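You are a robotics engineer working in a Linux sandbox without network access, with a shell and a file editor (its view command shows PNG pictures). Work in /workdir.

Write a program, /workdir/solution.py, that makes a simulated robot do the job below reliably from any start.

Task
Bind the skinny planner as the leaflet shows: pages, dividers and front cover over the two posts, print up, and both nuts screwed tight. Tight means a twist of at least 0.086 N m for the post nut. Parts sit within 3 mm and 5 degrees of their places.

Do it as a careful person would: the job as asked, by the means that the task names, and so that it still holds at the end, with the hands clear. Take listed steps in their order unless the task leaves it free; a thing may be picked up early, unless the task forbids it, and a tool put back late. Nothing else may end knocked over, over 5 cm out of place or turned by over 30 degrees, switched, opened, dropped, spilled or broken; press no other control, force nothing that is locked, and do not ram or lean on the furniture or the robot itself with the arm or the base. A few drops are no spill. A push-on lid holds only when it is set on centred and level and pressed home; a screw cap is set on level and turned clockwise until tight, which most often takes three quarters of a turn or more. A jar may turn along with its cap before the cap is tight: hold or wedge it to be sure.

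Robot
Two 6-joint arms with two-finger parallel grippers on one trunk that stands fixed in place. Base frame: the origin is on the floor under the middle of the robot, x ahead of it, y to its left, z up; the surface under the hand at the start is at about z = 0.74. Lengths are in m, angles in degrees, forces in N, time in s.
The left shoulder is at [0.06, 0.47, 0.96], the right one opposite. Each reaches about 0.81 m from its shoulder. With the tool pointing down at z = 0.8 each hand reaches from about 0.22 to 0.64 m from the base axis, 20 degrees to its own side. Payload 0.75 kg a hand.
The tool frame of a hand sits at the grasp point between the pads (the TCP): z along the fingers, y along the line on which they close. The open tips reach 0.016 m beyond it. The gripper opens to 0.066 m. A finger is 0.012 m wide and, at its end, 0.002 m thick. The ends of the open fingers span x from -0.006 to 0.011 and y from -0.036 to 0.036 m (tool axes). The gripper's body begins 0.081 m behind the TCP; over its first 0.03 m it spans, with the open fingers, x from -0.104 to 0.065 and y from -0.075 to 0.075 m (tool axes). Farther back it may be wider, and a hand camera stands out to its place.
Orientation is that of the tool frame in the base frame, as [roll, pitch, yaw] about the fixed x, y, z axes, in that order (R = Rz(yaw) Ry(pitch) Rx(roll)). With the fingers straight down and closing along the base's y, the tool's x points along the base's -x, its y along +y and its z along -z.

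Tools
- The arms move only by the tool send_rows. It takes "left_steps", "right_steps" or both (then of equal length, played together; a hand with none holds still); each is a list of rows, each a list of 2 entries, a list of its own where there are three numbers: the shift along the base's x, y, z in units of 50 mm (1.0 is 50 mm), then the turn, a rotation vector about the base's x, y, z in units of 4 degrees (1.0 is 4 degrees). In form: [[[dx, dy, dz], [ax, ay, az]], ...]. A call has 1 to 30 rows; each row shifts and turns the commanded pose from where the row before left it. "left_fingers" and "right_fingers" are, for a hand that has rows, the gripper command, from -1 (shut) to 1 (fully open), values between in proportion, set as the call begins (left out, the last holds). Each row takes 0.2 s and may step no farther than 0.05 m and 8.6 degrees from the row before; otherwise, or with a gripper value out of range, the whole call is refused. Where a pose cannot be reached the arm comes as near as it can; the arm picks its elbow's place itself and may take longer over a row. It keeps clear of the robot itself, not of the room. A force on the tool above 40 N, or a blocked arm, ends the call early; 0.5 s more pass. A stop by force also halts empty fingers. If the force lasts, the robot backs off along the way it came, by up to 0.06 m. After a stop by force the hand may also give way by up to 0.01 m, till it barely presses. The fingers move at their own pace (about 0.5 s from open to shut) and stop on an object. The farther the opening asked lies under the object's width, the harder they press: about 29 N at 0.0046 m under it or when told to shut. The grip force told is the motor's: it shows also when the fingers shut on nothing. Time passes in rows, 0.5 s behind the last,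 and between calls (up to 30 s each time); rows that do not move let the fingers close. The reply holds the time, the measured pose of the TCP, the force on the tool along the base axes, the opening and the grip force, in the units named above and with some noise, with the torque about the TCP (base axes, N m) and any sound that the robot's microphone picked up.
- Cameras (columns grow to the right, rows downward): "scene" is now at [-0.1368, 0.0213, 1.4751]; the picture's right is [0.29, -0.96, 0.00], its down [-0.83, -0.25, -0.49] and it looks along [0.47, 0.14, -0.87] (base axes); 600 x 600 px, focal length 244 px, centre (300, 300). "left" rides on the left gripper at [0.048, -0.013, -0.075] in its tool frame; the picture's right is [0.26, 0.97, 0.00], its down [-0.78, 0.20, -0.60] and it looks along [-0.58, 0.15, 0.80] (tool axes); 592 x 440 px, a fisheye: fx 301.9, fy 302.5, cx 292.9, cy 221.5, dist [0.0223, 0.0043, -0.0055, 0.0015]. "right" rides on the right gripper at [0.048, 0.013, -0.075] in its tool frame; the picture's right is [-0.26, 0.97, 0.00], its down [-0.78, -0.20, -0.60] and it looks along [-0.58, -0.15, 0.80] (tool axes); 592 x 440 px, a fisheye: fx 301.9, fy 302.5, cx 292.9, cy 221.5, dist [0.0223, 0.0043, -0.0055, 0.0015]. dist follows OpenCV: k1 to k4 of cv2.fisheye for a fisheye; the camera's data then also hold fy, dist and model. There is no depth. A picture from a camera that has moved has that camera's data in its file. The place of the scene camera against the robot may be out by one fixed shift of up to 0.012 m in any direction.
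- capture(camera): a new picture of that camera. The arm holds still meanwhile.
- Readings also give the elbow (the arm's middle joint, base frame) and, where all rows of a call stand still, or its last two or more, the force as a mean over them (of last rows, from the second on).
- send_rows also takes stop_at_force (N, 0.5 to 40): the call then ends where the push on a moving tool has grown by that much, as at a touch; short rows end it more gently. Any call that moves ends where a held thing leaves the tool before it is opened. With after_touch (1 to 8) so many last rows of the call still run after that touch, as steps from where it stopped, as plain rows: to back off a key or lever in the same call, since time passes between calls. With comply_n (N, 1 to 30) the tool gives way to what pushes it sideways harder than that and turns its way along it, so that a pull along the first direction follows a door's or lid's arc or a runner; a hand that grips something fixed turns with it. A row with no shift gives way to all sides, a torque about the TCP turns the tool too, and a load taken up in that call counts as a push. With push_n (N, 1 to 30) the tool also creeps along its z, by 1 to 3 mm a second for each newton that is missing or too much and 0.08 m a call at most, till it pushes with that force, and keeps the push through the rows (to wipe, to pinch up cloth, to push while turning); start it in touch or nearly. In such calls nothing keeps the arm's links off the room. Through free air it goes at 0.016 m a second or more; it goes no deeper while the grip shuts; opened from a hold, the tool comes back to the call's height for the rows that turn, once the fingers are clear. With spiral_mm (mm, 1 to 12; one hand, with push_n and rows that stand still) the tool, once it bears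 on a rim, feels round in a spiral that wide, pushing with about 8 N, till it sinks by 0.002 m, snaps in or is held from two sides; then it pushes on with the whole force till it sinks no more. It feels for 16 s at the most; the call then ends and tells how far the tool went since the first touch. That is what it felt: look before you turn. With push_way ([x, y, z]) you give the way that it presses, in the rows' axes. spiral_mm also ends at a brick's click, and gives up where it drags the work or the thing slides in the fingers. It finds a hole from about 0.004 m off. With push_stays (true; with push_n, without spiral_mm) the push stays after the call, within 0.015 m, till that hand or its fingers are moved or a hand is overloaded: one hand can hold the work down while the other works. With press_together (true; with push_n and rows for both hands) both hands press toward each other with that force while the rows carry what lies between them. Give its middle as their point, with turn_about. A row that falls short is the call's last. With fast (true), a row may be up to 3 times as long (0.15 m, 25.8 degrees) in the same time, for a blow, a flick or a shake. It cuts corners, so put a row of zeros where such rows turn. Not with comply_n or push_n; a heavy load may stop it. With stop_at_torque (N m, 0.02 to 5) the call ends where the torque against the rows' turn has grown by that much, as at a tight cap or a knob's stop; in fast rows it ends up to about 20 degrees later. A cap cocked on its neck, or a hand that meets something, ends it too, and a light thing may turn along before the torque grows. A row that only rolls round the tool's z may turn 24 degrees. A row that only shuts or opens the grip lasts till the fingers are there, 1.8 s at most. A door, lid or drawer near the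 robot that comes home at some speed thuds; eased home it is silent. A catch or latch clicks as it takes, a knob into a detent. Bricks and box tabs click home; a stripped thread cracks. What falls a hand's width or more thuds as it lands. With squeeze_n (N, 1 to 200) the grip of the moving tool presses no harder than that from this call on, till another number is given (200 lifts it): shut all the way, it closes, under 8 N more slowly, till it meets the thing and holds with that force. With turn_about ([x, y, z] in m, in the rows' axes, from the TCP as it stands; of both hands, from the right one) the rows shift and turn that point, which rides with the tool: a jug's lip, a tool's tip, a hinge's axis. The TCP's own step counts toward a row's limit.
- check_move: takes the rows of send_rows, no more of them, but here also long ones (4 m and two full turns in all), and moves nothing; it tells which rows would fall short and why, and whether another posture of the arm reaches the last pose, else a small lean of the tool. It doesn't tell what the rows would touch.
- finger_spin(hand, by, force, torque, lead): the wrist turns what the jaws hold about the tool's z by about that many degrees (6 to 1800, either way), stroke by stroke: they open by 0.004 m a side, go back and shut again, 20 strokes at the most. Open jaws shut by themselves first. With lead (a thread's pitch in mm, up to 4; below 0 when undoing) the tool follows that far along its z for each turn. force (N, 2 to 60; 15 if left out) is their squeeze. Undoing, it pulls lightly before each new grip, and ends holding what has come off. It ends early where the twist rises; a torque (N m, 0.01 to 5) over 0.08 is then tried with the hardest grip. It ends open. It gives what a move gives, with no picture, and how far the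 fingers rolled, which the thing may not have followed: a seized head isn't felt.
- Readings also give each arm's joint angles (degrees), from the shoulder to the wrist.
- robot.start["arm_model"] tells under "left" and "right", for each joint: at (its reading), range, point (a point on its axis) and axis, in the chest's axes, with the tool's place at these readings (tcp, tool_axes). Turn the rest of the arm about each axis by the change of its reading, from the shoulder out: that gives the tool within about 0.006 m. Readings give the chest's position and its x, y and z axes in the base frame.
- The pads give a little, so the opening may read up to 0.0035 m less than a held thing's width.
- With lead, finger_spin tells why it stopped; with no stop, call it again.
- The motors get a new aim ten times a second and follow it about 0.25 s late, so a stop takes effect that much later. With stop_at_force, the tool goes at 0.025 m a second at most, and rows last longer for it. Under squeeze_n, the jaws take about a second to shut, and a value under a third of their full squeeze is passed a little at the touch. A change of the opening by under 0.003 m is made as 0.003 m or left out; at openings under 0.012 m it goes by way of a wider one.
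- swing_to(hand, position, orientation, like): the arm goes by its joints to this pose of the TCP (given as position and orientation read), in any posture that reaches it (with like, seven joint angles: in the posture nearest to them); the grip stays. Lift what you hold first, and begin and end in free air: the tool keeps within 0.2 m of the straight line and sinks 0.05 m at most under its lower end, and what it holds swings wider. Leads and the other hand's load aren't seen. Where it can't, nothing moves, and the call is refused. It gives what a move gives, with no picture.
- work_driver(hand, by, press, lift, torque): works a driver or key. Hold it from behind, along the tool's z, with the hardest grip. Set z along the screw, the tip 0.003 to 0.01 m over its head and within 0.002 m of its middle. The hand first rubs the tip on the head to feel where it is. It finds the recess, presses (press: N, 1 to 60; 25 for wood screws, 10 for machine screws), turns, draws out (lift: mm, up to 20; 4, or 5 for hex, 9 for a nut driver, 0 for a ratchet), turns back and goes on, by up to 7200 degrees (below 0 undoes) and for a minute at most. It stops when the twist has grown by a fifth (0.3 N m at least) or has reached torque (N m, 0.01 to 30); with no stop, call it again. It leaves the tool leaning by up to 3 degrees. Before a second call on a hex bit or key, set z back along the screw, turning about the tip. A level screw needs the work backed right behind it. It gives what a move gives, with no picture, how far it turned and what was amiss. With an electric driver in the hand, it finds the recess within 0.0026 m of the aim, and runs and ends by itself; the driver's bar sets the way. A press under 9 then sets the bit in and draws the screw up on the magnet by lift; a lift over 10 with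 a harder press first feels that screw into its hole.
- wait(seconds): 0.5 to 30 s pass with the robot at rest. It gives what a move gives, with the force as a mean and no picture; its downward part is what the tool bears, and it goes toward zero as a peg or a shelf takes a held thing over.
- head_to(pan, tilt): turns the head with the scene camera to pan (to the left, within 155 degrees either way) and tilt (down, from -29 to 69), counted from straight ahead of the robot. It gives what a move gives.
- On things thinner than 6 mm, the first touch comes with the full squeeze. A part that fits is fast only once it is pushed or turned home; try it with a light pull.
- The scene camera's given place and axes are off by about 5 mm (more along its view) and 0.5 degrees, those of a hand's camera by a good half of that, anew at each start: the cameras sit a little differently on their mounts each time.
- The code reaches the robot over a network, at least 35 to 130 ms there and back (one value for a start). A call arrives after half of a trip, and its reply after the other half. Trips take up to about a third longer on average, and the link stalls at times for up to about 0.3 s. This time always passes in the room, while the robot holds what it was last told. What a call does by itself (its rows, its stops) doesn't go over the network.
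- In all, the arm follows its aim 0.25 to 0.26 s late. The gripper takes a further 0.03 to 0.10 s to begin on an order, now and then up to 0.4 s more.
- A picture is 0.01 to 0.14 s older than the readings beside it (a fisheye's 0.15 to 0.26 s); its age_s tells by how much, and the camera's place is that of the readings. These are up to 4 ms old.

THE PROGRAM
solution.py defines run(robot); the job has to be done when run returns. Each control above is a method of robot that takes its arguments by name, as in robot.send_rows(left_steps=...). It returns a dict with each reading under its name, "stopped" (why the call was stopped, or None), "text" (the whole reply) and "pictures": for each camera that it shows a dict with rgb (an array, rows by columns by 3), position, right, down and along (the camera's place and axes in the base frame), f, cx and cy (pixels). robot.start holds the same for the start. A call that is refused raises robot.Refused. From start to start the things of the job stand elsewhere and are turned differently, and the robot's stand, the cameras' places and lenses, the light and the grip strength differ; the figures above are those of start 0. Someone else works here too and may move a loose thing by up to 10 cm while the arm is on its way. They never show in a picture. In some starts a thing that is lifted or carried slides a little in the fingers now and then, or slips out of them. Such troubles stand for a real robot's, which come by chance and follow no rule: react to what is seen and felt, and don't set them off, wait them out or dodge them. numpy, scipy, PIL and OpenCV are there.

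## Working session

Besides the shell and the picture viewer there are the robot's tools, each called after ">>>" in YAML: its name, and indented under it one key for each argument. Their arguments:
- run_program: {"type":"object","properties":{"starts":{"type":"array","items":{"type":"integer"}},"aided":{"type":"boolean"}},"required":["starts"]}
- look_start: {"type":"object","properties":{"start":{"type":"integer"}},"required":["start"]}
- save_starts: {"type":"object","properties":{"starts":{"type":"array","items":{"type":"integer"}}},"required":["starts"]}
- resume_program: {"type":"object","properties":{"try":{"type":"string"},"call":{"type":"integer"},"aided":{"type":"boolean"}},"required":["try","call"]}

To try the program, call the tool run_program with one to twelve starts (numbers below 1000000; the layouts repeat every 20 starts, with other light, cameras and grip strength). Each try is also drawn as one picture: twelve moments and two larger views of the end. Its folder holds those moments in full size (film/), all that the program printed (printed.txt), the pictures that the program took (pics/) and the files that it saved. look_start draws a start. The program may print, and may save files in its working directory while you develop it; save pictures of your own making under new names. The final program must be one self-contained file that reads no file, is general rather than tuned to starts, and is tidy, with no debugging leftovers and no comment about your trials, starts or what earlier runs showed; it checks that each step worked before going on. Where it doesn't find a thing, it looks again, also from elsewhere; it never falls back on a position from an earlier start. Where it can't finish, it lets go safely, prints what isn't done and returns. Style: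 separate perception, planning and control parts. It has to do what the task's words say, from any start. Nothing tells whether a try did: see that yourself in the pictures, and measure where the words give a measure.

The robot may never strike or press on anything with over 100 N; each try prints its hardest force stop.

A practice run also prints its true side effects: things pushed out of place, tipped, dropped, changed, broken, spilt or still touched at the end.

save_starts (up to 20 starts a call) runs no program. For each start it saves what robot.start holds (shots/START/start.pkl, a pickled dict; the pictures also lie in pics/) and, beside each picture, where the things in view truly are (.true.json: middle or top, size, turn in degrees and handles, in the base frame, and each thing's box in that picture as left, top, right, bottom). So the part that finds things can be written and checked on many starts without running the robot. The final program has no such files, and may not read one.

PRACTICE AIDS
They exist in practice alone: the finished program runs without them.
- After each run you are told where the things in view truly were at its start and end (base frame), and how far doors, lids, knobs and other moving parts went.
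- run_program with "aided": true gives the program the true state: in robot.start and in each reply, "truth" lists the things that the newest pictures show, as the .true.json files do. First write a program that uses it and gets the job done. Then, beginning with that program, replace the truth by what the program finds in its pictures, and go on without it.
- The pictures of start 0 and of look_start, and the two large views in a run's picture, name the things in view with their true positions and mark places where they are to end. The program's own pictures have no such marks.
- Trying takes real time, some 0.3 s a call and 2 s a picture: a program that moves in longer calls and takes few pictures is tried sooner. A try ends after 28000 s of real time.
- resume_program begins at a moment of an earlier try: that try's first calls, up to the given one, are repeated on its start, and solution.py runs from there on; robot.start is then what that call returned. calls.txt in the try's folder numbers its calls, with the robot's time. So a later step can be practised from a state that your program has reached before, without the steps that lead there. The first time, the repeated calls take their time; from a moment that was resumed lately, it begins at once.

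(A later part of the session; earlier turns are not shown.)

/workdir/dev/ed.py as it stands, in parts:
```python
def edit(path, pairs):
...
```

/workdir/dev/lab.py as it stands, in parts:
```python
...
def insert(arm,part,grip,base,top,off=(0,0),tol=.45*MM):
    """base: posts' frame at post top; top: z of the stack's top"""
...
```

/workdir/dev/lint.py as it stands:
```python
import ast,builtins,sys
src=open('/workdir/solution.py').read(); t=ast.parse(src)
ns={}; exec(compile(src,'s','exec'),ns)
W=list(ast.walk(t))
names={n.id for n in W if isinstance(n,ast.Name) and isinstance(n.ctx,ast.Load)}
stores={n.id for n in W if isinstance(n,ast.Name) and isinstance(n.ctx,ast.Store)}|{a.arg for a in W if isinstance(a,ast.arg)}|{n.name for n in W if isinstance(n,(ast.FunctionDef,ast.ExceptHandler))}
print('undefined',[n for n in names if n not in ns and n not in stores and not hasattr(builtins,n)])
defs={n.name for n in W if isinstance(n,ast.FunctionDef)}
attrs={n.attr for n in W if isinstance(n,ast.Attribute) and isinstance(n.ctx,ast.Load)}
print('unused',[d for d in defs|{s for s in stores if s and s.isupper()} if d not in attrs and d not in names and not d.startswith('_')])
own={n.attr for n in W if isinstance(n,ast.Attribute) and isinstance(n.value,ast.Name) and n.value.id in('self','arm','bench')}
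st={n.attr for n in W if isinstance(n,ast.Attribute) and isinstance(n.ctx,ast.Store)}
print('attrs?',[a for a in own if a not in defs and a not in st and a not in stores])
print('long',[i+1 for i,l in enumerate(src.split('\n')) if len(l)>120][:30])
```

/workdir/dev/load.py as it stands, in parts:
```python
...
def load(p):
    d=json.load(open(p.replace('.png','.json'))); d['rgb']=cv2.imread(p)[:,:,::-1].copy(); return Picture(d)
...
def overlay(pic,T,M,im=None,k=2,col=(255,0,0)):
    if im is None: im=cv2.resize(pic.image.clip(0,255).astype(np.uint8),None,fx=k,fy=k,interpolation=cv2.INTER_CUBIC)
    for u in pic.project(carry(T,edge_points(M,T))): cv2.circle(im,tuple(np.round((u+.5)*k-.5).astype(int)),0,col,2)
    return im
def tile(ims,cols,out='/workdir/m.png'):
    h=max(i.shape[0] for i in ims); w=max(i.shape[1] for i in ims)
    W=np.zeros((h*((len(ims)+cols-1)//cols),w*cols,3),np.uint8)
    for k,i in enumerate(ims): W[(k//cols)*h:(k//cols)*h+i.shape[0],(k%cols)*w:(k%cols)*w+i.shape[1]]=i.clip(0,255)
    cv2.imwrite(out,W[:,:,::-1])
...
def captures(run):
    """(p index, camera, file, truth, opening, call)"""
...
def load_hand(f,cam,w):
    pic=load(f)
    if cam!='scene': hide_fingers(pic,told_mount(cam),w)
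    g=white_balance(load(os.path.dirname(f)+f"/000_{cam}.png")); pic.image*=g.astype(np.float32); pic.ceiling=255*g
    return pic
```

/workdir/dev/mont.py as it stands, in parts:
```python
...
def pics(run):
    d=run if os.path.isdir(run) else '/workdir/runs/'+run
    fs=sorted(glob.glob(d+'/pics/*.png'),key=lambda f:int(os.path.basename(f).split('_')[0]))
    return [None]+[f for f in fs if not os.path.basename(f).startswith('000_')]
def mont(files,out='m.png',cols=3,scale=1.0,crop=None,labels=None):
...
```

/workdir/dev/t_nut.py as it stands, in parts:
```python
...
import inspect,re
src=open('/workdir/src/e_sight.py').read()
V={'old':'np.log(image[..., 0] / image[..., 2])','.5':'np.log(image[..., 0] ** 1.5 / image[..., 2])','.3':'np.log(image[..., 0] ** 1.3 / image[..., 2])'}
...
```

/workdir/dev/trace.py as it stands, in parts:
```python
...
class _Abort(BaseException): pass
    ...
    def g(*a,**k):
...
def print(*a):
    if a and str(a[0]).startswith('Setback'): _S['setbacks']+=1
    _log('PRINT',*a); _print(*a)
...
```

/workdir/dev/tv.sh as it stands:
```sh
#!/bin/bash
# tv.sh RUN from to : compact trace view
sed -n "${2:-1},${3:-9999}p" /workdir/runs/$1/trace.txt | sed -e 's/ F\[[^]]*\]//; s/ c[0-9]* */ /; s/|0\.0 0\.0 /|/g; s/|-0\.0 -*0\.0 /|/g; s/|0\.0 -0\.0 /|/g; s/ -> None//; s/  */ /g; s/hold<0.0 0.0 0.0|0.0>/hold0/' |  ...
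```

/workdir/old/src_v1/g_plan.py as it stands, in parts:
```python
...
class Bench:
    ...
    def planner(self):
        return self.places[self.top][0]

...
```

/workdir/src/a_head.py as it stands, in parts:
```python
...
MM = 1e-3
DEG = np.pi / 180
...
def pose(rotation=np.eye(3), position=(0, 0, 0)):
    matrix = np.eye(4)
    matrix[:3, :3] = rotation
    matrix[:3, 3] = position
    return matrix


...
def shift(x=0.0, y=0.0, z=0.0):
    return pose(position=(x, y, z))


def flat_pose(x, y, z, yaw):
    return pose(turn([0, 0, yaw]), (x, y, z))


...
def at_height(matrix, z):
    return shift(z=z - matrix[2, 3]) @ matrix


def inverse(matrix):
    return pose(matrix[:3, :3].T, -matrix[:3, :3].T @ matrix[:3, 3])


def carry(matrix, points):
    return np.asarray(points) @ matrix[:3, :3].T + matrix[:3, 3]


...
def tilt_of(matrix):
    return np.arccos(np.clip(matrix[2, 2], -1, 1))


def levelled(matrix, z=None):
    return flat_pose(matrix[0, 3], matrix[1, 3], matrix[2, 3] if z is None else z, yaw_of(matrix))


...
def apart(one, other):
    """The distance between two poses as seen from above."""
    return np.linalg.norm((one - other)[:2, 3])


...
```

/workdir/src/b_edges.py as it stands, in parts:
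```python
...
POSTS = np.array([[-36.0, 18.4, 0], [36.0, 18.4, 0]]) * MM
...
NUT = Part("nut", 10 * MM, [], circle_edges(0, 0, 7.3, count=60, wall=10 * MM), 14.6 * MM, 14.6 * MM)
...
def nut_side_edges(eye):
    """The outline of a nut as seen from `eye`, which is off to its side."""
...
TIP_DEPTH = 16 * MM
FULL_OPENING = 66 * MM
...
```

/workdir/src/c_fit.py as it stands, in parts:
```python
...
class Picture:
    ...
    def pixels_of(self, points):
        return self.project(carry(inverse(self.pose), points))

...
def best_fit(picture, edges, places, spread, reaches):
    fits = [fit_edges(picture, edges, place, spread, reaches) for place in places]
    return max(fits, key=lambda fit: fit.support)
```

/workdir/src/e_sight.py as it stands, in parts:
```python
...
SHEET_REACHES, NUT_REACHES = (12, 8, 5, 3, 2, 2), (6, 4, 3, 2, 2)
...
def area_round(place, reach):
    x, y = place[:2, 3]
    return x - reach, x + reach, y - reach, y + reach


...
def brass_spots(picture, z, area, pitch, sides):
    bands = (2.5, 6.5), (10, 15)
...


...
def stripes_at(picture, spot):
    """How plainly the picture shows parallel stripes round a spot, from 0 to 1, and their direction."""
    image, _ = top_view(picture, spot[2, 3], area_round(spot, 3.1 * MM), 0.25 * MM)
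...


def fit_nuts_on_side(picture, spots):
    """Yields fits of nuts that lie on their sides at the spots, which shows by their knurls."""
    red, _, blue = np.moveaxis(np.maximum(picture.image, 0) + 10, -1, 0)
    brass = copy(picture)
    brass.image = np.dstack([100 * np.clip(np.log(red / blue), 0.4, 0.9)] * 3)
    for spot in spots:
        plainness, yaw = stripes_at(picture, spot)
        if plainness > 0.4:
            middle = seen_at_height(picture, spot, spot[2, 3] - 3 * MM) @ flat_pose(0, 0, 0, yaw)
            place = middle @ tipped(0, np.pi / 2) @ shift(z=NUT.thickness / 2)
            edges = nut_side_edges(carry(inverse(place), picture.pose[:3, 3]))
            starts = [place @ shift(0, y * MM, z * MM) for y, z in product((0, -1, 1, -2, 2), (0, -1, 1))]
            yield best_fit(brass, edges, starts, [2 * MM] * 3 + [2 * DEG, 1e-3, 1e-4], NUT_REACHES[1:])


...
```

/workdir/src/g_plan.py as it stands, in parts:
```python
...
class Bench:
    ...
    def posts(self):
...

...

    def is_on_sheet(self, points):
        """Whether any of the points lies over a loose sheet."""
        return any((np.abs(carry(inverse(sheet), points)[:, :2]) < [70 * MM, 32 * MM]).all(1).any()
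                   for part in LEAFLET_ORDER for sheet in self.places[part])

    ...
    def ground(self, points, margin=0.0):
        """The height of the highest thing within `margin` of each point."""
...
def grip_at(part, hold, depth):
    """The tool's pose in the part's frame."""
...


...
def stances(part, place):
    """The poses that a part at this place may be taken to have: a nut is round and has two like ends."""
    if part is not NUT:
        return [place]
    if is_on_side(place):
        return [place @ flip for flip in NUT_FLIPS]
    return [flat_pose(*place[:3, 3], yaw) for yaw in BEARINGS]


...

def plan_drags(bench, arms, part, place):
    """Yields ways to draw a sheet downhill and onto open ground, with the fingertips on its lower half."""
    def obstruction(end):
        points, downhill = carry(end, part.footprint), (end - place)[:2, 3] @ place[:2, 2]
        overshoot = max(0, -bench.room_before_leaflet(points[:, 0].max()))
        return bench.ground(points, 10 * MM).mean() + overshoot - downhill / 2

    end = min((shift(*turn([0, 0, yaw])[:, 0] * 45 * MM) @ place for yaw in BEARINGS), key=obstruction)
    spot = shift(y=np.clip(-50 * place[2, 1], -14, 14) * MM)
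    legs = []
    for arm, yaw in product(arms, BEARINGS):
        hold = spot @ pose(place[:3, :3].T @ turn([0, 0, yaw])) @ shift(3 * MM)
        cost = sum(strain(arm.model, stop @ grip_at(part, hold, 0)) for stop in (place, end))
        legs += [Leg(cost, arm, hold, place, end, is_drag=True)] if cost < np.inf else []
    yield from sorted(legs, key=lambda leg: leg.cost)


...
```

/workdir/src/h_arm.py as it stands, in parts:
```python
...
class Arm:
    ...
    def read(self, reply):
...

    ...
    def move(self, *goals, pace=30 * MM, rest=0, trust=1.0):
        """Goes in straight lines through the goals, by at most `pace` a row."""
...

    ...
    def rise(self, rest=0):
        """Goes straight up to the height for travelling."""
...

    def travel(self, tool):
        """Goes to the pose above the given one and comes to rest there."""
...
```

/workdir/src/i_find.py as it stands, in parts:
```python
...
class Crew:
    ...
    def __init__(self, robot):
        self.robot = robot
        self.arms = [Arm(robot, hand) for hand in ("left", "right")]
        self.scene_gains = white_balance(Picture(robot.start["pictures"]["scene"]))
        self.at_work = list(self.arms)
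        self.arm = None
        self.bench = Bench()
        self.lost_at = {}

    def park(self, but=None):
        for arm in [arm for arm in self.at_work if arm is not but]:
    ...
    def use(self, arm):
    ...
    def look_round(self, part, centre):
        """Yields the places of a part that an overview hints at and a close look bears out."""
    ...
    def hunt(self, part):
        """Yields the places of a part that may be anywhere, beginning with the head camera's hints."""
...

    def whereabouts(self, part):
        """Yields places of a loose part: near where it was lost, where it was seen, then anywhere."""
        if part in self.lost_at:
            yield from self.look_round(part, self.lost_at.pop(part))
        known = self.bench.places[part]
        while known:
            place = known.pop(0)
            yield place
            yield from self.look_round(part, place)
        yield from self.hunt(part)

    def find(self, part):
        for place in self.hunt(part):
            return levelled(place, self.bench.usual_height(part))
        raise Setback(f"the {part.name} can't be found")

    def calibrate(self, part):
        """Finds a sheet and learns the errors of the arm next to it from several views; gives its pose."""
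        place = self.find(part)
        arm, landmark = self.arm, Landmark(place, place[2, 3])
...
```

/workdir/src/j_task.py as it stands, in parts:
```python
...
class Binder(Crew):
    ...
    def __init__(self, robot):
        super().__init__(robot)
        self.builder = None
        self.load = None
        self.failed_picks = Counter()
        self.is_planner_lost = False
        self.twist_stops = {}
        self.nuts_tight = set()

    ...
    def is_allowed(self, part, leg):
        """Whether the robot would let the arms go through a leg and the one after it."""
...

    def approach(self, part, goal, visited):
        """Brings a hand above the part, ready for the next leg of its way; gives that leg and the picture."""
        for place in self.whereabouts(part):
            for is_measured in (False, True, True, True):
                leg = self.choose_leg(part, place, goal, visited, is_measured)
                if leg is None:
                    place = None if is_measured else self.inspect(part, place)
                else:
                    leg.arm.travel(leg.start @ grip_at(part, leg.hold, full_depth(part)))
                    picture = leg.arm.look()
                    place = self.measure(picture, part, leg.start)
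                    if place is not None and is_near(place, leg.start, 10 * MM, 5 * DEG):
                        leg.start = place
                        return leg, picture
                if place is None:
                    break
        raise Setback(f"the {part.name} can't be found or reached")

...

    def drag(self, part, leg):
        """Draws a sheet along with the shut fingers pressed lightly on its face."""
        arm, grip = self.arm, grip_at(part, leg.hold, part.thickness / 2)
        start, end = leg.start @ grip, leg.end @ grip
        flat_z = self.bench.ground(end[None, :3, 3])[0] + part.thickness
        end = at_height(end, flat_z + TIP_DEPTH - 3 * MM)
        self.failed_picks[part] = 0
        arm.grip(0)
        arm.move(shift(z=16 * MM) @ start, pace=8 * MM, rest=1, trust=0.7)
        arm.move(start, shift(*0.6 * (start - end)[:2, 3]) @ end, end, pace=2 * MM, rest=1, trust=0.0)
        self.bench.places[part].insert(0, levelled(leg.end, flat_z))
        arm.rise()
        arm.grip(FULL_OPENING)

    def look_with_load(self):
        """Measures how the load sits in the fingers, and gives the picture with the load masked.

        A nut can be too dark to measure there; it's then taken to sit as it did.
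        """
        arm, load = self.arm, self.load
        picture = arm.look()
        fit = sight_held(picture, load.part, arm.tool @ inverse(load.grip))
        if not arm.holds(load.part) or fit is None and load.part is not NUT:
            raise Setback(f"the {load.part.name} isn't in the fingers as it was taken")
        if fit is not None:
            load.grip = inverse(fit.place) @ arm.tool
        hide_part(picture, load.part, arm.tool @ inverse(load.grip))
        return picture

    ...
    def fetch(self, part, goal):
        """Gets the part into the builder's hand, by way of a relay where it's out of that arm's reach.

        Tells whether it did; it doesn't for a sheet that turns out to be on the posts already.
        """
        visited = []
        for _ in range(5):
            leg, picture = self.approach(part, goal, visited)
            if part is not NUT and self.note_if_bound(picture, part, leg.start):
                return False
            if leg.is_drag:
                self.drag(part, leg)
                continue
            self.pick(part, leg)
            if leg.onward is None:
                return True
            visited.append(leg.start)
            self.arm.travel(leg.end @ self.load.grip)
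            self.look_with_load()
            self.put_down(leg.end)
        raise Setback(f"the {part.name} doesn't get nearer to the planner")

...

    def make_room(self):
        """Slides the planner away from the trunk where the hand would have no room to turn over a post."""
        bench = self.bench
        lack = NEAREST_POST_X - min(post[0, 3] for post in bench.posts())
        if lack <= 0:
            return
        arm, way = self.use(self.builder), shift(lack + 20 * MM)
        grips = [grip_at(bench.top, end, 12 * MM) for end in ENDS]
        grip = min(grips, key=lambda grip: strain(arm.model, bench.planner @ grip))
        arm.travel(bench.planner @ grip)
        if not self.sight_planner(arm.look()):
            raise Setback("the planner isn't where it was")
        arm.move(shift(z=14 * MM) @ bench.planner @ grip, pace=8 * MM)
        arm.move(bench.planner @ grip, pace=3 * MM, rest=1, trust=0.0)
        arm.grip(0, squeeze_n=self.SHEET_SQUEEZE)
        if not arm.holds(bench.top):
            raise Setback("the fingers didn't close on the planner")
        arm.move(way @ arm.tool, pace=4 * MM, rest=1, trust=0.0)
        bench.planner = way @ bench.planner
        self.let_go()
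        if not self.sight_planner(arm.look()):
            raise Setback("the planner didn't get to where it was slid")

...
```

```bash
cd /workdir && cat > dev/t_side2.py <<'E'
exec(open('/workdir/dev/load.py').read())
cv2.setNumThreads(1)
ims=[]
for run,ps in (('024_start501',(86,88)),('024_start509',(102,104,134,136,144,146,148,150,152))):
    for (p,cam,f,T,w,i) in captures(run):
        if p not in ps or cam=='scene': continue
        N=[t for t in T if t['name']=='post nut' and t['tilt']>45]
        if not N: print(run,p,'no lying nut'); continue
        pic=load_hand(f,cam,w); g=flat_pose(*N[0]['centre'][:2],.7533,0)
        S=brass_spots(pic,g[2,3],area_round(g,.125),.6*MM,2)
        near=[s for s in S if apart(s,g)<.04]
        o=[]
        for s in near:
            c,yaw=stripes_at(pic,s); l=list(fit_nuts_on_side(pic,[s]))
            o.append('c%.2f yaw%.0f'%(c,yaw/DEG)+(' sup%.2f'%l[0].support if l else ''))
            u=pic.pixels_of(s[None,:3,3])[0].round().astype(int)
            im=cv2.resize(pic.image.clip(0,255).astype(np.uint8),None,fx=8,fy=8,interpolation=cv2.INTER_CUBIC)
            if l:
                T_=inverse(pic.pose)@l[0].place
                im=overlay(pic,T_,nut_side_edges(carry(inverse(l[0].place),pic.pose[:3,3])),im,8)
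            ims.append(im[max(0,u[1]*8-160):u[1]*8+160,max(0,u[0]*8-160):u[0]*8+160])
        print(run,p,'eye',pic.pose[:3,3].round(3),len(S),o)
tile(ims,5)
E
python dev/t_side2.py; dev/tv.sh 024_start509 1 999 230 | sed -n '/p13[6-9]/,$p' | grep -v "spot_tray\|> overview\|= overview\|look_with" | head -40
```

```text
024_start501 86 eye [0.25 0.5  0.91] 1 ['c0.82 yaw89 sup0.61']
024_start501 88 eye [0.28 0.51 0.93] 1 ['c0.71 yaw87 sup0.44']
024_start509 102 eye [ 0.27 -0.02  0.92] 2 ['c0.78 yaw-31 sup0.67']
024_start509 104 eye [0.23 0.01 0.87] 6 ['c0.76 yaw-32 sup0.50']
024_start509 134 eye [ 0.28 -0.02  0.91] 2 ['c0.75 yaw-33 sup0.70']
024_start509 136 eye [0.23 0.01 0.88] 6 ['c0.36 yaw-31']
024_start509 144 eye [ 0.21 -0.07  1.08] 1 ['c0.42 yaw2 sup0.76']
024_start509 146 eye [ 0.3  -0.08  0.92] 1 ['c0.83 yaw-60 sup0.74']
024_start509 148 eye [ 0.3  -0.09  0.92] 1 ['c0.88 yaw-60 sup0.70']
024_start509 150 eye [ 0.31 -0.06  1.08] 2 ['c0.44 yaw-28 sup0.54']
024_start509 152 eye [ 0.3  -0.08  0.92] 1 ['c0.92 yaw-61 sup0.74']
 829.7 p136 = sight_nuts T<310.7 -23.0 753.3|-0.0 90.0 -32.9> 0.11 -> [<307.2 -20.4 750.4|-0.2 -90.0 -30.8>] 
 844.9 p136 = pick nut leg 9.0 left hold<0.8 0.0 -1.3|0.0 60.0 0.0> <305.4 -19.7 753.3|-0.2 -90.0 -30.8>-><305.0 60.0 759.0|0.0 -30.0 0.0> relay toolT<298.6 -21.1 835.4|0.0 -29.6 -32.0> w13.9 gripT<12.4 0.0 1.1|0.0 60.0 0.0> 
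 848.8 p137 TRUE postnut(313,58,826|152,t30)
 848.8 p138 = sight_held nut <307.5 63.0 828.3|1.5 -30.3 -0.5> -> fit 0.37 <310.8 63.0 823.2|1.5 -30.3 -0.5> 
 848.8 p138 > put_down <305.0 60.0 759.0|0.0 -30.0 0.0>
 857.9 p138 = lower_and_let_go <305.0 60.0 759.0|0.0 -30.0 0.0> 0.001 toolT<316.3 56.3 837.3|0.0 29.4 0.1> w66.0 
 863.1 p138 MODE lay leg 3.1 right hold<1.3 0.0 0.7|0.0 -30.0 0.0> <305.0 60.0 759.0|60.0>-><305.0 -90.0 757.5|0.0 66.0 90.0> relay
 867.8 p139 TRUE postnut(314,52,751|151,t0)
 867.8 p140 = sight_nuts <305.0 60.0 759.0|60.0> 0.11 -> [<321.1 50.1 755.2|60.0>] 
 875.7 p140 MODE lay leg 3.5 left hold<1.3 0.0 -0.7|0.0 30.0 0.0> <320.5 49.7 756.0|0.0>-><335.0 -90.0 757.5|0.0 -66.0 -60.0> relay
 879.8 p141 = sight_nuts <320.5 49.7 756.0|0.0> 0.11 -> [<314.9 58.1 748.7|0.0>] 
 897.6 p141 = pick nut leg 3.5 left hold<1.3 0.0 -0.7|0.0 30.0 0.0> <315.0 57.0 756.0|0.0>-><335.0 -90.0 757.5|0.0 -66.0 -60.0> relay toolT<324.5 57.1 836.3|0.7 30.0 0.2> w13.9 gripT<8.0 0.0 5.4|0.0 30.0 0.0> 
 902.1 p142 TRUE postnut(333,-96,826|105,t65)
 902.1 p143 = sight_held nut <332.0 -87.4 828.9|-1.2 -65.7 -59.7> -> fit 0.81 <331.8 -87.2 828.1|-1.2 -65.7 -59.7> 
 902.1 p143 > put_down <335.0 -90.0 757.5|0.0 -66.0 -60.0>
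 911.9 p143 = lower_and_let_go <335.0 -90.0 757.5|0.0 -66.0 -60.0> 0.001 toolT<338.9 -88.4 839.5|0.6 -36.7 -59.9> w66.0 
 920.2 p144 TRUE postnut(339,-95,754|118,t90)
 920.2 p145 = spot_nuts 0.756 [0.135, 0.535, -0.29, 0.11] -> [<343.8 -94.4 756.0|0.0>] 
 923.8 p147 = sight_nuts <343.8 -94.4 756.0|0.0> 0.11 -> [<346.7 -101.1 753.2|0.3 90.0 -62.9>] 
 923.8 p147 = choose_leg nut <346.6 -101.1 753.3|0.3 90.0 -62.9> <424.8 233.7 785.0|103.2> [<305.4 -19.7 753.3|-0.2 -90.0 -30.8>, <315.0 57.0 756.0|0.0>] False 
 927.1 p148 = sight_nuts <346.6 -101.1 753.3|0.3 90.0 -62.9> 0.11 -> [T<347.8 -101.1 749.9|-0.3 -90.0 -61.4>] 
 927.1 p148 = choose_leg nut T<346.9 -100.9 753.3|-0.3 -90.0 -61.4> <424.8 233.7 785.0|103.2> [<305.4 -19.7 753.3|-0.2 -90.0 -30.8>, <315.0 57.0 756.0|0.0>] True 
 932.4 p149 = spot_nuts 0.756 [0.12, 0.62, -0.45, 0.85] -> [<610.8 342.0 756.0|0.0>, <339.6 214.8 756.0|0.0>, <438.0 -75.6 756.0|0.0>, <439.2 66.0 756.0|0.0>, <451.2 177.6 756.0|0.0>] 
 936.7 p150 = spot_nuts 0.756 [0.238, 0.638, -0.2756, 0.1244] -> [<346.0 -93.2 756.0|0.0>, <422.8 -20.0 756.0|0.0>] 
 939.9 p152 = sight_nuts <346.0 -93.2 756.0|0.0> 0.11 -> [<346.8 -101.4 752.6|-0.1 90.0 -59.3>] 
 939.9 p152 = choose_leg nut <346.6 -101.3 753.3|-0.1 90.0 -59.3> <424.8 233.7 785.0|103.2> [<305.4 -19.7 753.3|-0.2 -90.0 -30.8>, <315.0 57.0 756.0|0.0>] False 
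 943.3 p153 = sight_nuts <346.6 -101.3 753.3|-0.1 90.0 -59.3> 0.11 -> [T<347.5 -101.2 750.6|-0.2 -90.0 -62.1>] 
 943.3 p153 = choose_leg nut T<346.9 -101.1 753.3|-0.2 -90.0 -62.1> <424.8 233.7 785.0|103.2> [<305.4 -19.7 753.3|-0.2 -90.0 -30.8>, <315.0 57.0 756.0|0.0>] True 
 947.6 p155 = sight_nuts <422.8 -20.0 756.0|0.0> 0.11 -> [<341.6 -92.0 753.0|-0.2 -90.0 -58.1>] 
 947.6 p155 = choose_leg nut <341.7 -91.8 753.3|-0.2 -90.0 -58.1> <424.8 233.7 785.0|103.2> [<305.4 -19.7 753.3|-0.2 -90.0 -30.8>, <315.0 57.0 756.0|0.0>] False 
 952.3 p157 = sight_nuts <341.7 -91.8 753.3|-0.2 -90.0 -58.1> 0.11 -> [T<342.2 -92.9 750.3|-0.4 90.0 -62.3>] 
 952.3 p157 = choose_leg nut T<341.5 -92.7 753.3|-0.4 90.0 -62.3> <424.8 233.7 785.0|103.2> [<305.4 -19.7 753.3|-0.2 -90.0 -30.8>, <315.0 57.0 756.0|0.0>] True 
 961.6 p159 = spot_nuts 0.756 [0.2392, 0.6392, -0.134, 0.266] -> [<342.4 -88.4 756.0|0.0>, <449.2 196.0 756.0|0.0>, <593.2 136.0 756.0|0.0>, <421.6 -15.2 756.0|0.0>, <340.0 184.0 756.0|0.0>] 
 969.9 p160 = sight_nuts <342.4 -88.4 756.0|0.0> 0.11 -> [<346.7 -101.6 752.6|0.2 90.0 -62.6>] 
 969.9 p160 = choose_leg nut <346.5 -101.5 753.3|0.2 90.0 -62.6> <424.8 233.7 785.0|103.2> [<305.4 -19.7 753.3|-0.2 -90.0 -30.8>, <315.0 57.0 756.0|0.0>] False 
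 973.5 p162 = sight_nuts <346.5 -101.5 753.3|0.2 90.0 -62.6> 0.11 -> [T<346.8 -101.4 750.9|0.2 -90.0 -63.4>] 
 973.5 p162 = choose_leg nut T<346.2 -101.3 753.3|0.2 -90.0 -63.4> <424.8 233.7 785.0|103.2> [<305.4 -19.7 753.3|-0.2 -90.0 -30.8>, <315.0 57.0 756.0|0.0>] True 
 982.7 p164 = sight_nuts <449.2 196.0 756.0|0.0> 0.11 -> [] 
 986.8 p165 = spot_nuts 0.756 [0.14, 0.54, 0.05, 0.45] -> [<450.8 194.0 756.0|0.0>] 
 990.4 p166 = sight_nuts <450.8 194.0 756.0|0.0> 0.11 -> [] 
```

View /workdir/m.png

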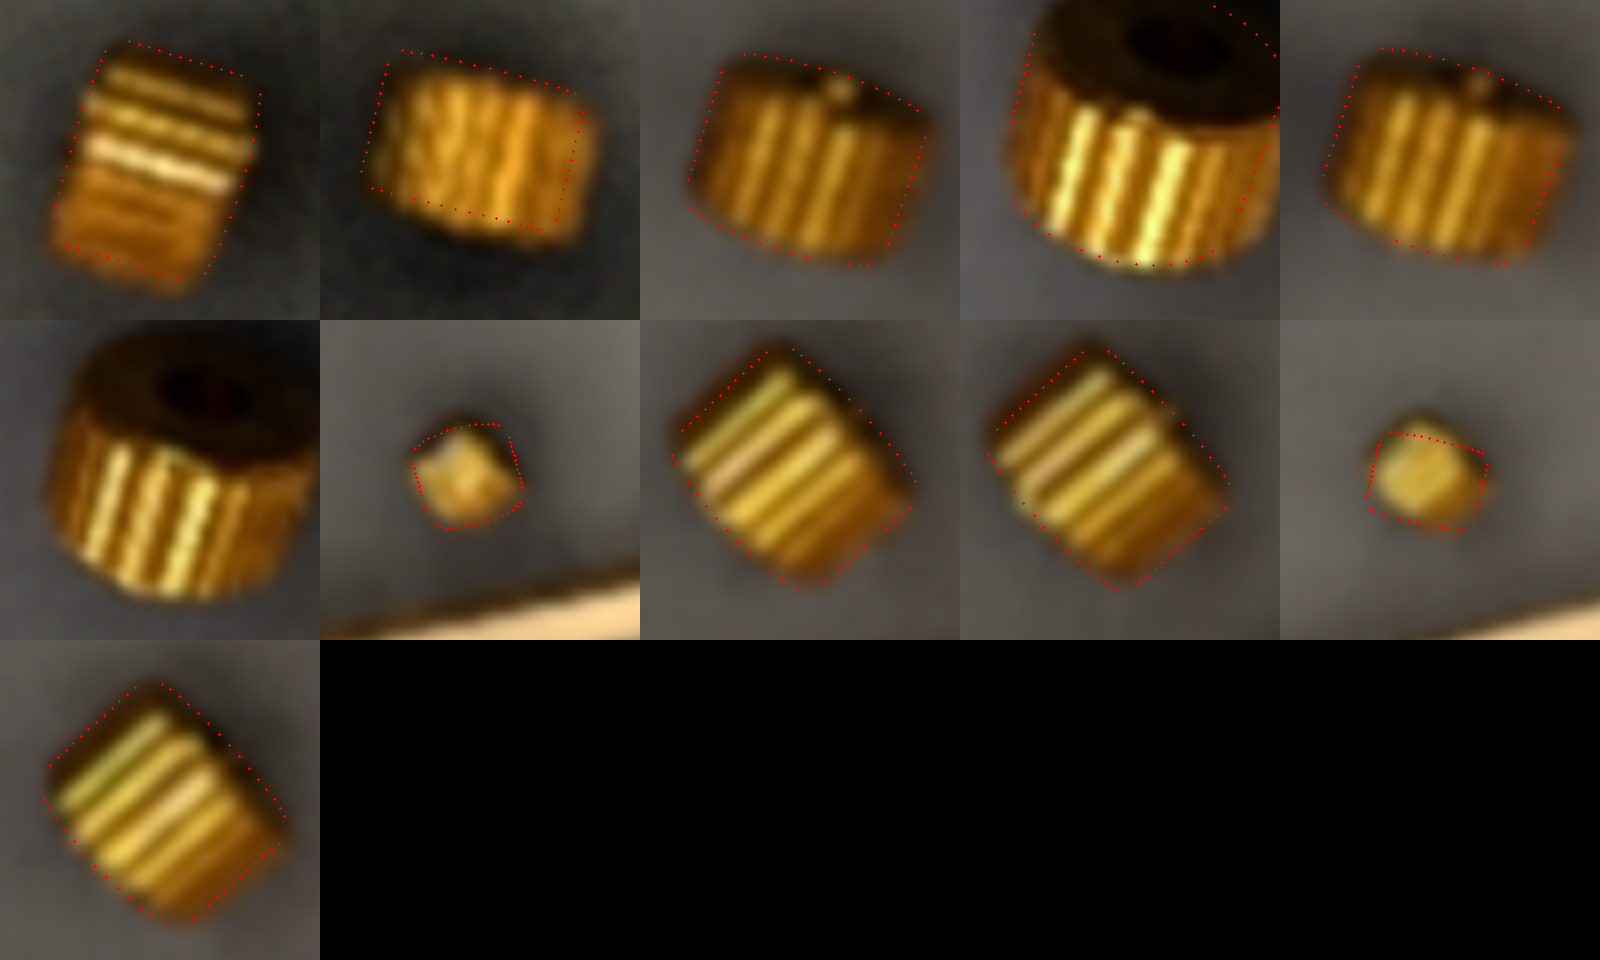

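```bash
cd /workdir && python - <<'E'
import sys; sys.path.insert(0,'dev')
import mont
fs=[];lab=[]
for run,ps in (('024_start502',(47,49)),('024_start507',(40,42,44)),('024_start515',(42,44)),('024_start505',(50,52))):
    P=mont.pics(run)
    for p in ps: fs.append(P[p]); lab.append(run[-3:]+' p%d'%p)
mont.mont(fs,'m.png',3,0.9,labels=lab)
E
dev/tv.sh 024_start507 1 999 200 | sed -n '/MODE/,$p' | grep -v "spot_tray\|> overview\|= overview\|look_with" | head -16;  dev/tv.sh 024_start502 1 999 200 | sed -n '/MODE/,$p' | grep -v "spot_tray\|> overview\|= overview\|look_with" | head -12
```

```text
 137.2 p39 MODE let go beside posts 30 0
 137.2 p39 ! bind_sheet Setback dev drop
 137.2 p39 PRINT Setback: dev drop.
 140.8 p39 > bind_sheet note pages
 143.8 p40 TRUE notepage(449,277,763|-10,t50)
 143.8 p40 = spot_sheets note pages 0.763 [0.2545, 0.6545, 0.07344, 0.4734] 0.55 True -> [<455.5 276.7 763.0|-10.2>] 
 148.4 p42 = sight_sheet note pages <455.5 276.7 763.0|-10.2> 
 153.4 p43 = spot_sheets note pages 0.763 [0.12, 0.62, -0.45, 0.85] 0.55 True -> [] 
 157.0 p45 = spot_sheets note pages 0.763 [0.14, 0.54, 0.05, 0.45] 0.55 True -> [] 
 164.2 p47 = spot_sheets note pages 0.763 [0.14, 0.54, -0.2, 0.2] 0.55 True -> [] 
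 171.4 p48 = spot_sheets note pages 0.763 [0.14, 0.54, 0.3, 0.7] 0.55 True -> [] 
 176.8 p49 = spot_sheets note pages 0.763 [0.14, 0.54, -0.45, -0.05] 0.55 True -> [] 
 183.3 p51 = spot_sheets note pages 0.763 [0.14, 0.54, 0.5, 0.9] 0.55 True -> [] 
 188.5 p52 = spot_sheets note pages 0.763 [0.26, 0.66, 0.05, 0.45] 0.55 True -> [<456.8 274.4 763.0|-9.7>] 
 192.6 p54 = sight_sheet note pages <456.8 274.4 763.0|-9.7> 
 198.1 p55 = spot_sheets note pages 0.763 [0.26, 0.66, 0.3, 0.7] 0.55 True -> [] 
 255.3 p46 MODE let go beside posts 32 5
 255.3 p46 ! bind_sheet Setback dev drop
 255.3 p46 PRINT Setback: dev drop.
 258.9 p46 > bind_sheet teal divider
 264.0 p47 TRUE tealtab(459,199,759|-76,t39)
 264.0 p47 = spot_sheets teal divider 0.761 [0.2449, 0.6449, -0.006206, 0.3938] 0.55 True -> [] 
 268.2 p48 = spot_sheets teal divider 0.761 [0.12, 0.62, -0.45, 0.85] 0.55 True -> [] (3s cpu)
 274.0 p49 = spot_sheets teal divider 0.761 [0.14, 0.54, 0.05, 0.45] 0.55 True -> [] (2s cpu)
 279.6 p51 = spot_sheets teal divider 0.761 [0.14, 0.54, -0.2, 0.2] 0.55 True -> [] 
 285.1 p53 = spot_sheets teal divider 0.761 [0.14, 0.54, 0.3, 0.7] 0.55 True -> [] 
 290.5 p55 = spot_sheets teal divider 0.761 [0.14, 0.54, -0.45, -0.05] 0.55 True -> [] (3s cpu)
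 299.2 p56 = spot_sheets teal divider 0.761 [0.14, 0.54, 0.5, 0.9] 0.55 True -> [] 
```

View /workdir/m.png

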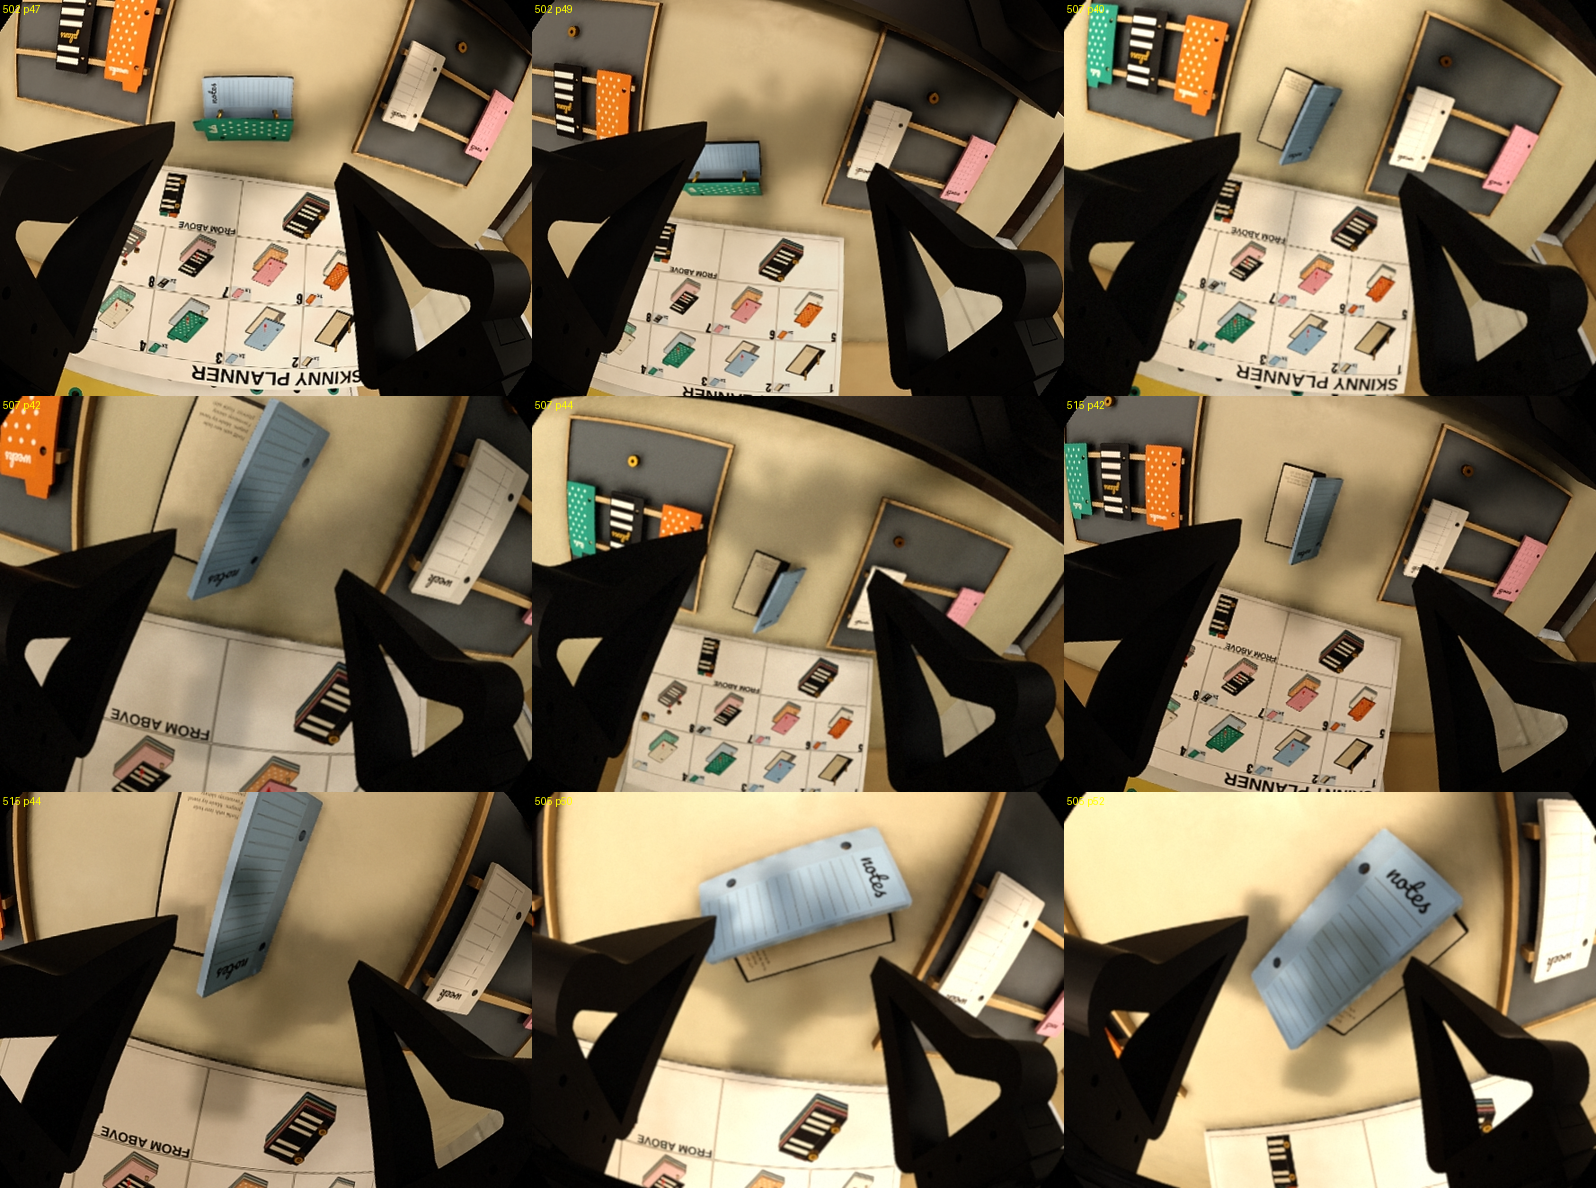

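```bash
cd /workdir && cat dev/drops.py | head -30; python dev/drops.py 019 020 021 022 023 2>&1 | cut -c1-260 | head -60
```

```text
"""drops.py PREFIX... : slides seen in look_with_load and drops, per run"""
import sys,re,os
runs=sorted(r for r in os.listdir('/workdir/runs') if r[:3] in sys.argv[1:] and os.path.exists('/workdir/runs/%s/trace.txt'%r))
for run in runs:
    L=open('/workdir/runs/%s/trace.txt'%run).read().split('\n'); out=[]; g=None; npick=0
    for i,l in enumerate(L):
        b=' '.join(l.split()[3:])
        m=re.search(r'gripT<(\S+) (\S+) (\S+)\|(\S+) (\S+) (\S+)>',b)
        if b.startswith('= pick') and m: g=list(map(float,m.groups())); name=b.split()[2]; npick+=1
        elif b.startswith('= look_with_load') and m and g:
            h=list(map(float,m.groups()))
            if abs(h[2]-g[2])>2.5 or abs(h[4]-g[4])>5 or abs(h[0]-g[0])>4: out.append('%s:slide(x%+.0f z%.0f>%.0f p%+.0f)'%(name,h[0]-g[0],g[2],h[2],h[4]-g[4]))
            g=h
        if 'PRINT Setback' in b and ('left the tool' in b or "in the fingers as" in b):
            T=None
            for k in L[i:i+25]:
                if 'TRUE' in k:
                    mm=re.search({'post':'postnut'}.get(name,name[:4])+r'\w*\(([^)]*)\)',k) if name!='nut' else re.search(r'postnut\(([^)]*)\)',k)
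                    if mm: T=mm.group(1); break
            out.append('%s:DROP(%s)'%(name,T))
    print(run,npick,' '.join(out))
019_start6 1 
019_start7 1 
019_start8 1 
019_start9 1 
020_start6 1 nut:slide(x-2 z8>14 p+0)
020_start7 1 
020_start8 1 
020_start9 1 
021_start301 9 
021_start304 9 
021_start311 14 week:slide(x+0 z7>11 p-0) orange:DROP(339,47,748|102,t6) month:DROP(325,188,771|185,t21) front:slide(x-0 z8>11 p-1)
021_start312 9 front:slide(x+3 z10>13 p-4)
021_start313 9 note:slide(x-2 z5>9 p-6) week:slide(x+0 z5>9 p-2) orange:slide(x-1 z8>11 p-3) month:slide(x+1 z7>14 p-2)
021_start315 6 note:slide(x+0 z7>12 p-1) note:DROP(373,209,745|-4,t0) teal:slide(x-1 z6>12 p-7) teal:slide(x+1 z7>14 p-2)
021_start316 8 front:slide(x-0 z4>9 p-1)
021_start318 6 
021_start6 8 
021_start8 9 front:slide(x-0 z7>4 p+1)
022_start200 11 week:DROP(411,271,742|63,t0) week:DROP(416,267,742|61,t0) orange:slide(x-0 z6>3 p-0) orange:slide(x-1 z6>10 p-5) front:slide(x+0 z7>10 p+0)
022_start202 9 teal:slide(x+1 z9>6 p+0)
022_start203 11 
022_start205 10 
022_start210 15 week:DROP(380,312,756|-18,t18) front:DROP(289,-17,748|52,t7) nut:DROP(322,1,745|190,t0)
022_start214 9 
022_start217 13 
022_start219 10 
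022_start301 10 
022_start318 9 nut:DROP(236,-35,751|-3,t0)
022_start7 8 
022_start9 9 
023_start200 9 teal:slide(x-0 z8>12 p-4) teal:slide(x-1 z8>14 p-0)
023_start210 13 note:slide(x-0 z5>9 p-4) orange:DROP(284,135,741|261,t0) front:DROP(363,154,765|261,t0)
023_start214 11 
023_start219 11 
023_start401 3 note:slide(x-1 z8>12 p-2) teal:slide(x-1 z7>14 p+0) teal:DROP(456,211,759|217,t40)
023_start404 11 note:slide(x+1 z7>10 p-1) front:slide(x+0 z9>15 p-1)
023_start406 9 teal:slide(x-3 z6>14 p-8)
023_start408 9 
023_start411 11 
023_start412 11 teal:slide(x+0 z5>8 p-2) month:slide(x-1 z5>9 p-2) front:slide(x-0 z12>8 p+0)
023_start413 11 
023_start417 13 front:slide(x+0 z10>6 p+0) nut:slide(x-0 z8>12 p+0)
```

```bash
cd /workdir && python - <<'E'
exec(open('dev/ed.py').read())
edit('src/g_plan.py',[
('''    def is_on_sheet(self, points):''','''    def is_propped(self, sheet):
        """Whether a sheet stands behind the planner's spine and leans on the posts, too steeply to be taken."""
        return tilt_of(sheet) > 33 * DEG and (inverse(self.planner) @ sheet)[1, 3] > POSTS[0, 1]

    def is_on_sheet(self, points):'''),
('def plan_drags(bench, arms, part, place):','def plan_drags(bench, arms, part, place, downhill):'),
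('''        points, downhill = carry(end, part.footprint), (end - place)[:2, 3] @ place[:2, 2]
''','''        points, descent = carry(end, part.footprint), (end - place)[:2, 3] @ downhill
'''),
('overshoot - downhill / 2','overshoot - descent / 2'),
('np.clip(-50 * place[2, 1], -14, 14)','np.clip(50 * downhill @ place[:2, 1], -14, 14)'),
])
edit('src/j_task.py',[
('''        if part is not NUT:
            drags = plan_drags(self.bench, arms, part, place)
''','''        if part is not NUT:
            if self.bench.is_propped(place):
                return None
            drags = plan_drags(self.bench, arms, part, place, place[:2, 2])
'''),
('''    def approach(self, part, goal, visited):''','''    def whereabouts(self, part):
        """Yields places of a loose part: near where it was lost, where it was seen, then anywhere.

        A sheet that fell by the planner and can't be taken there may stand propped against the posts.
        """
        if part in self.lost_at:
            lost = self.lost_at.pop(part)
            yield from self.look_round(part, lost)
            if part is not NUT and apart(lost, self.bench.planner) < 0.1:
                self.draw_planner_clear()
                yield from self.look_round(part, lost)
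        known = self.bench.places[part]
        while known:
            place = known.pop(0)
            yield place
            yield from self.look_round(part, place)
        yield from self.hunt(part)

    def approach(self, part, goal, visited):'''),
(('    def drag(self, part, leg):','    def look_with_load(self):'),'''    def drag(self, part, leg):
        """Draws a sheet along with the shut fingers pressed lightly on its face; gives its new place."""
        arm, bench, grip = self.use(leg.arm), self.bench, grip_at(part, leg.hold, part.thickness / 2)
        start, end = leg.start @ grip, leg.end @ grip
        flat_z = bench.stack_z if part is bench.top else bench.ground(end[None, :3, 3])[0] + part.thickness
        end = at_height(end, flat_z + TIP_DEPTH - 3 * MM)
        arm.travel(start)
        arm.grip(0)
        arm.move(shift(z=16 * MM) @ start, pace=8 * MM, rest=1, trust=0.7)
        arm.move(start, shift(*0.6 * (start - end)[:2, 3]) @ end, end, pace=2 * MM, rest=1, trust=0.0)
        arm.rise()
        arm.grip(FULL_OPENING)
        return levelled(leg.end, flat_z)

'''),
('''                self.drag(part, leg)
''','''                self.failed_picks[part] = 0
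                self.bench.places[part].insert(0, self.drag(part, leg))
'''),
('''    def make_room(self):''','''    def draw_planner_clear(self):
        """Draws the planner away from behind its spine, so that what leans on the posts there falls flat."""
        bench = self.bench
        legs = plan_drags(bench, [self.builder], bench.top, bench.planner, -bench.planner[:2, 1])
        leg = next((leg for leg in legs if self.is_allowed(bench.top, leg)), None)
        if leg is not None:
            bench.planner = self.drag(bench.top, leg)

    def make_room(self):'''),
('''        self.failed_picks = Counter()
''','''        self.lost_at = {}
        self.failed_picks = Counter()
'''),
])
edit('src/i_find.py',[
(('    def whereabouts(self, part):','    def find(self, part):'),''),
('''        self.lost_at = {}
''',''),
])
edit('src/e_sight.py',[
('''            yield best_fit(brass, edges, starts, [2 * MM] * 3 + [2 * DEG, 1e-3, 1e-4], NUT_REACHES[1:])
''','''            fit = best_fit(brass, edges, starts, [2 * MM] * 3 + [2 * DEG, 1e-3, 1e-4], NUT_REACHES[1:])
            yield replace(fit, support=max(fit.support, (fit.support + plainness) / 2))
'''),
])
E
python dev/lint.py; python dev/t_side.py 024_start501 024_start509 023_start404 023_start411 022_start205 2>&1 | cut -c1-900
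```

```text
undefined []
unused []
attrs? []
long [2199, 2203, 2207, 2224, 2230, 2231, 2232, 2233, 2242, 2248, 2250, 2256, 2275, 2277, 2281, 2294, 2326]
024_start501 p18:0.63 c0.06(o0.00) p80:0.96 c0.03(o0.00) p86:SIDE0.36 c0.80(o0.00) 0.74 ax90/89 z753; p88:SIDE0.39 c0.69(o0.00) 0.57 ax88/87 z753; p90:0.87 c0.10(o0.00) p92:0.78 c0.12(o0.37) p94:0.82 c0.09(o0.00) p96:0.80 c0.09(o0.38) p98:0.79 c0.01(o0.00) p100:0.82 c0.08(o0.00)
024_start509 p53:0.34 c0.83(o0.00) 0.57 ax50/50 z753; p96:nospot p102:SIDE0.36 c0.79(o0.00) 0.75 ax149/149 z753; p104:SIDE0.49 c0.88(o0.00) 0.71 ax147/148 z752; p110:0.87 c0.11(o0.00) p112:0.92 c0.03(o0.00) p134:SIDE0.47 c0.65(o0.00) 0.69 ax148/148 z753; p136:SIDE0.54 c0.53(o0.51) 0.74 ax147/147 z753; p140:0.95 c0.12(o0.62) p141:nospot p147:SIDE0.50 c0.72(o0.54) 0.81 ax120/119 z753; p148:SIDE0.47 c0.89(o0.52) 0.82 ax120/120 z753; p152:SIDE0.51 c0.78(o0.54) 0.77 ax121/121 z753; p153:SIDE0.43 c0.92(o0.00) 0.85 ax119/119 z753; p157:SIDE0.59 c0.86(o0.61) 0.86 ax119/118 z753; p160:SIDE0.45 c0.74(o0.00) 0.81 ax119/119 z753; p162:SIDE0.41 c0.92(o0.50) 0.91 ax117/117 z754; p169:SIDE0.55 c0.88(o0.00) 0.93 ax118/118 z753; p171:SIDE0.46 c0.79(o0.00) 0.80 ax121/120 z753; p179:SIDE0.53 c0.71(o0.00) 0.72 ax123/123 z753; p181:SIDE0.46 c0.92(o0.00) 0.87 ax119/119 z753; p195:SIDE0.53 c0.91(o0.45) 0.86 ax
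023_start404 p45:nospot p75:nospot p79:0.88 c0.06(o0.00) p145:0.80 c0.06(o0.00) p148:0.99 c0.07(o0.60)
023_start411 p52:0.95 c0.16(o0.66) p77:0.84 c0.14(o0.47) p80:1.00 c0.04(o0.00) p87:0.74 c0.07(o0.00) p138:1.00 c0.04(o0.49) p142:0.92 c0.07(o0.00)
022_start205 p50:nospot p52:0.63 c0.55(o0.30) 0.43 ax42/42 z753; p81:nospot p88:0.82 c0.02(o0.00) p127:0.97 c0.03(o0.00) p129:0.92 c0.10(o0.00)
```

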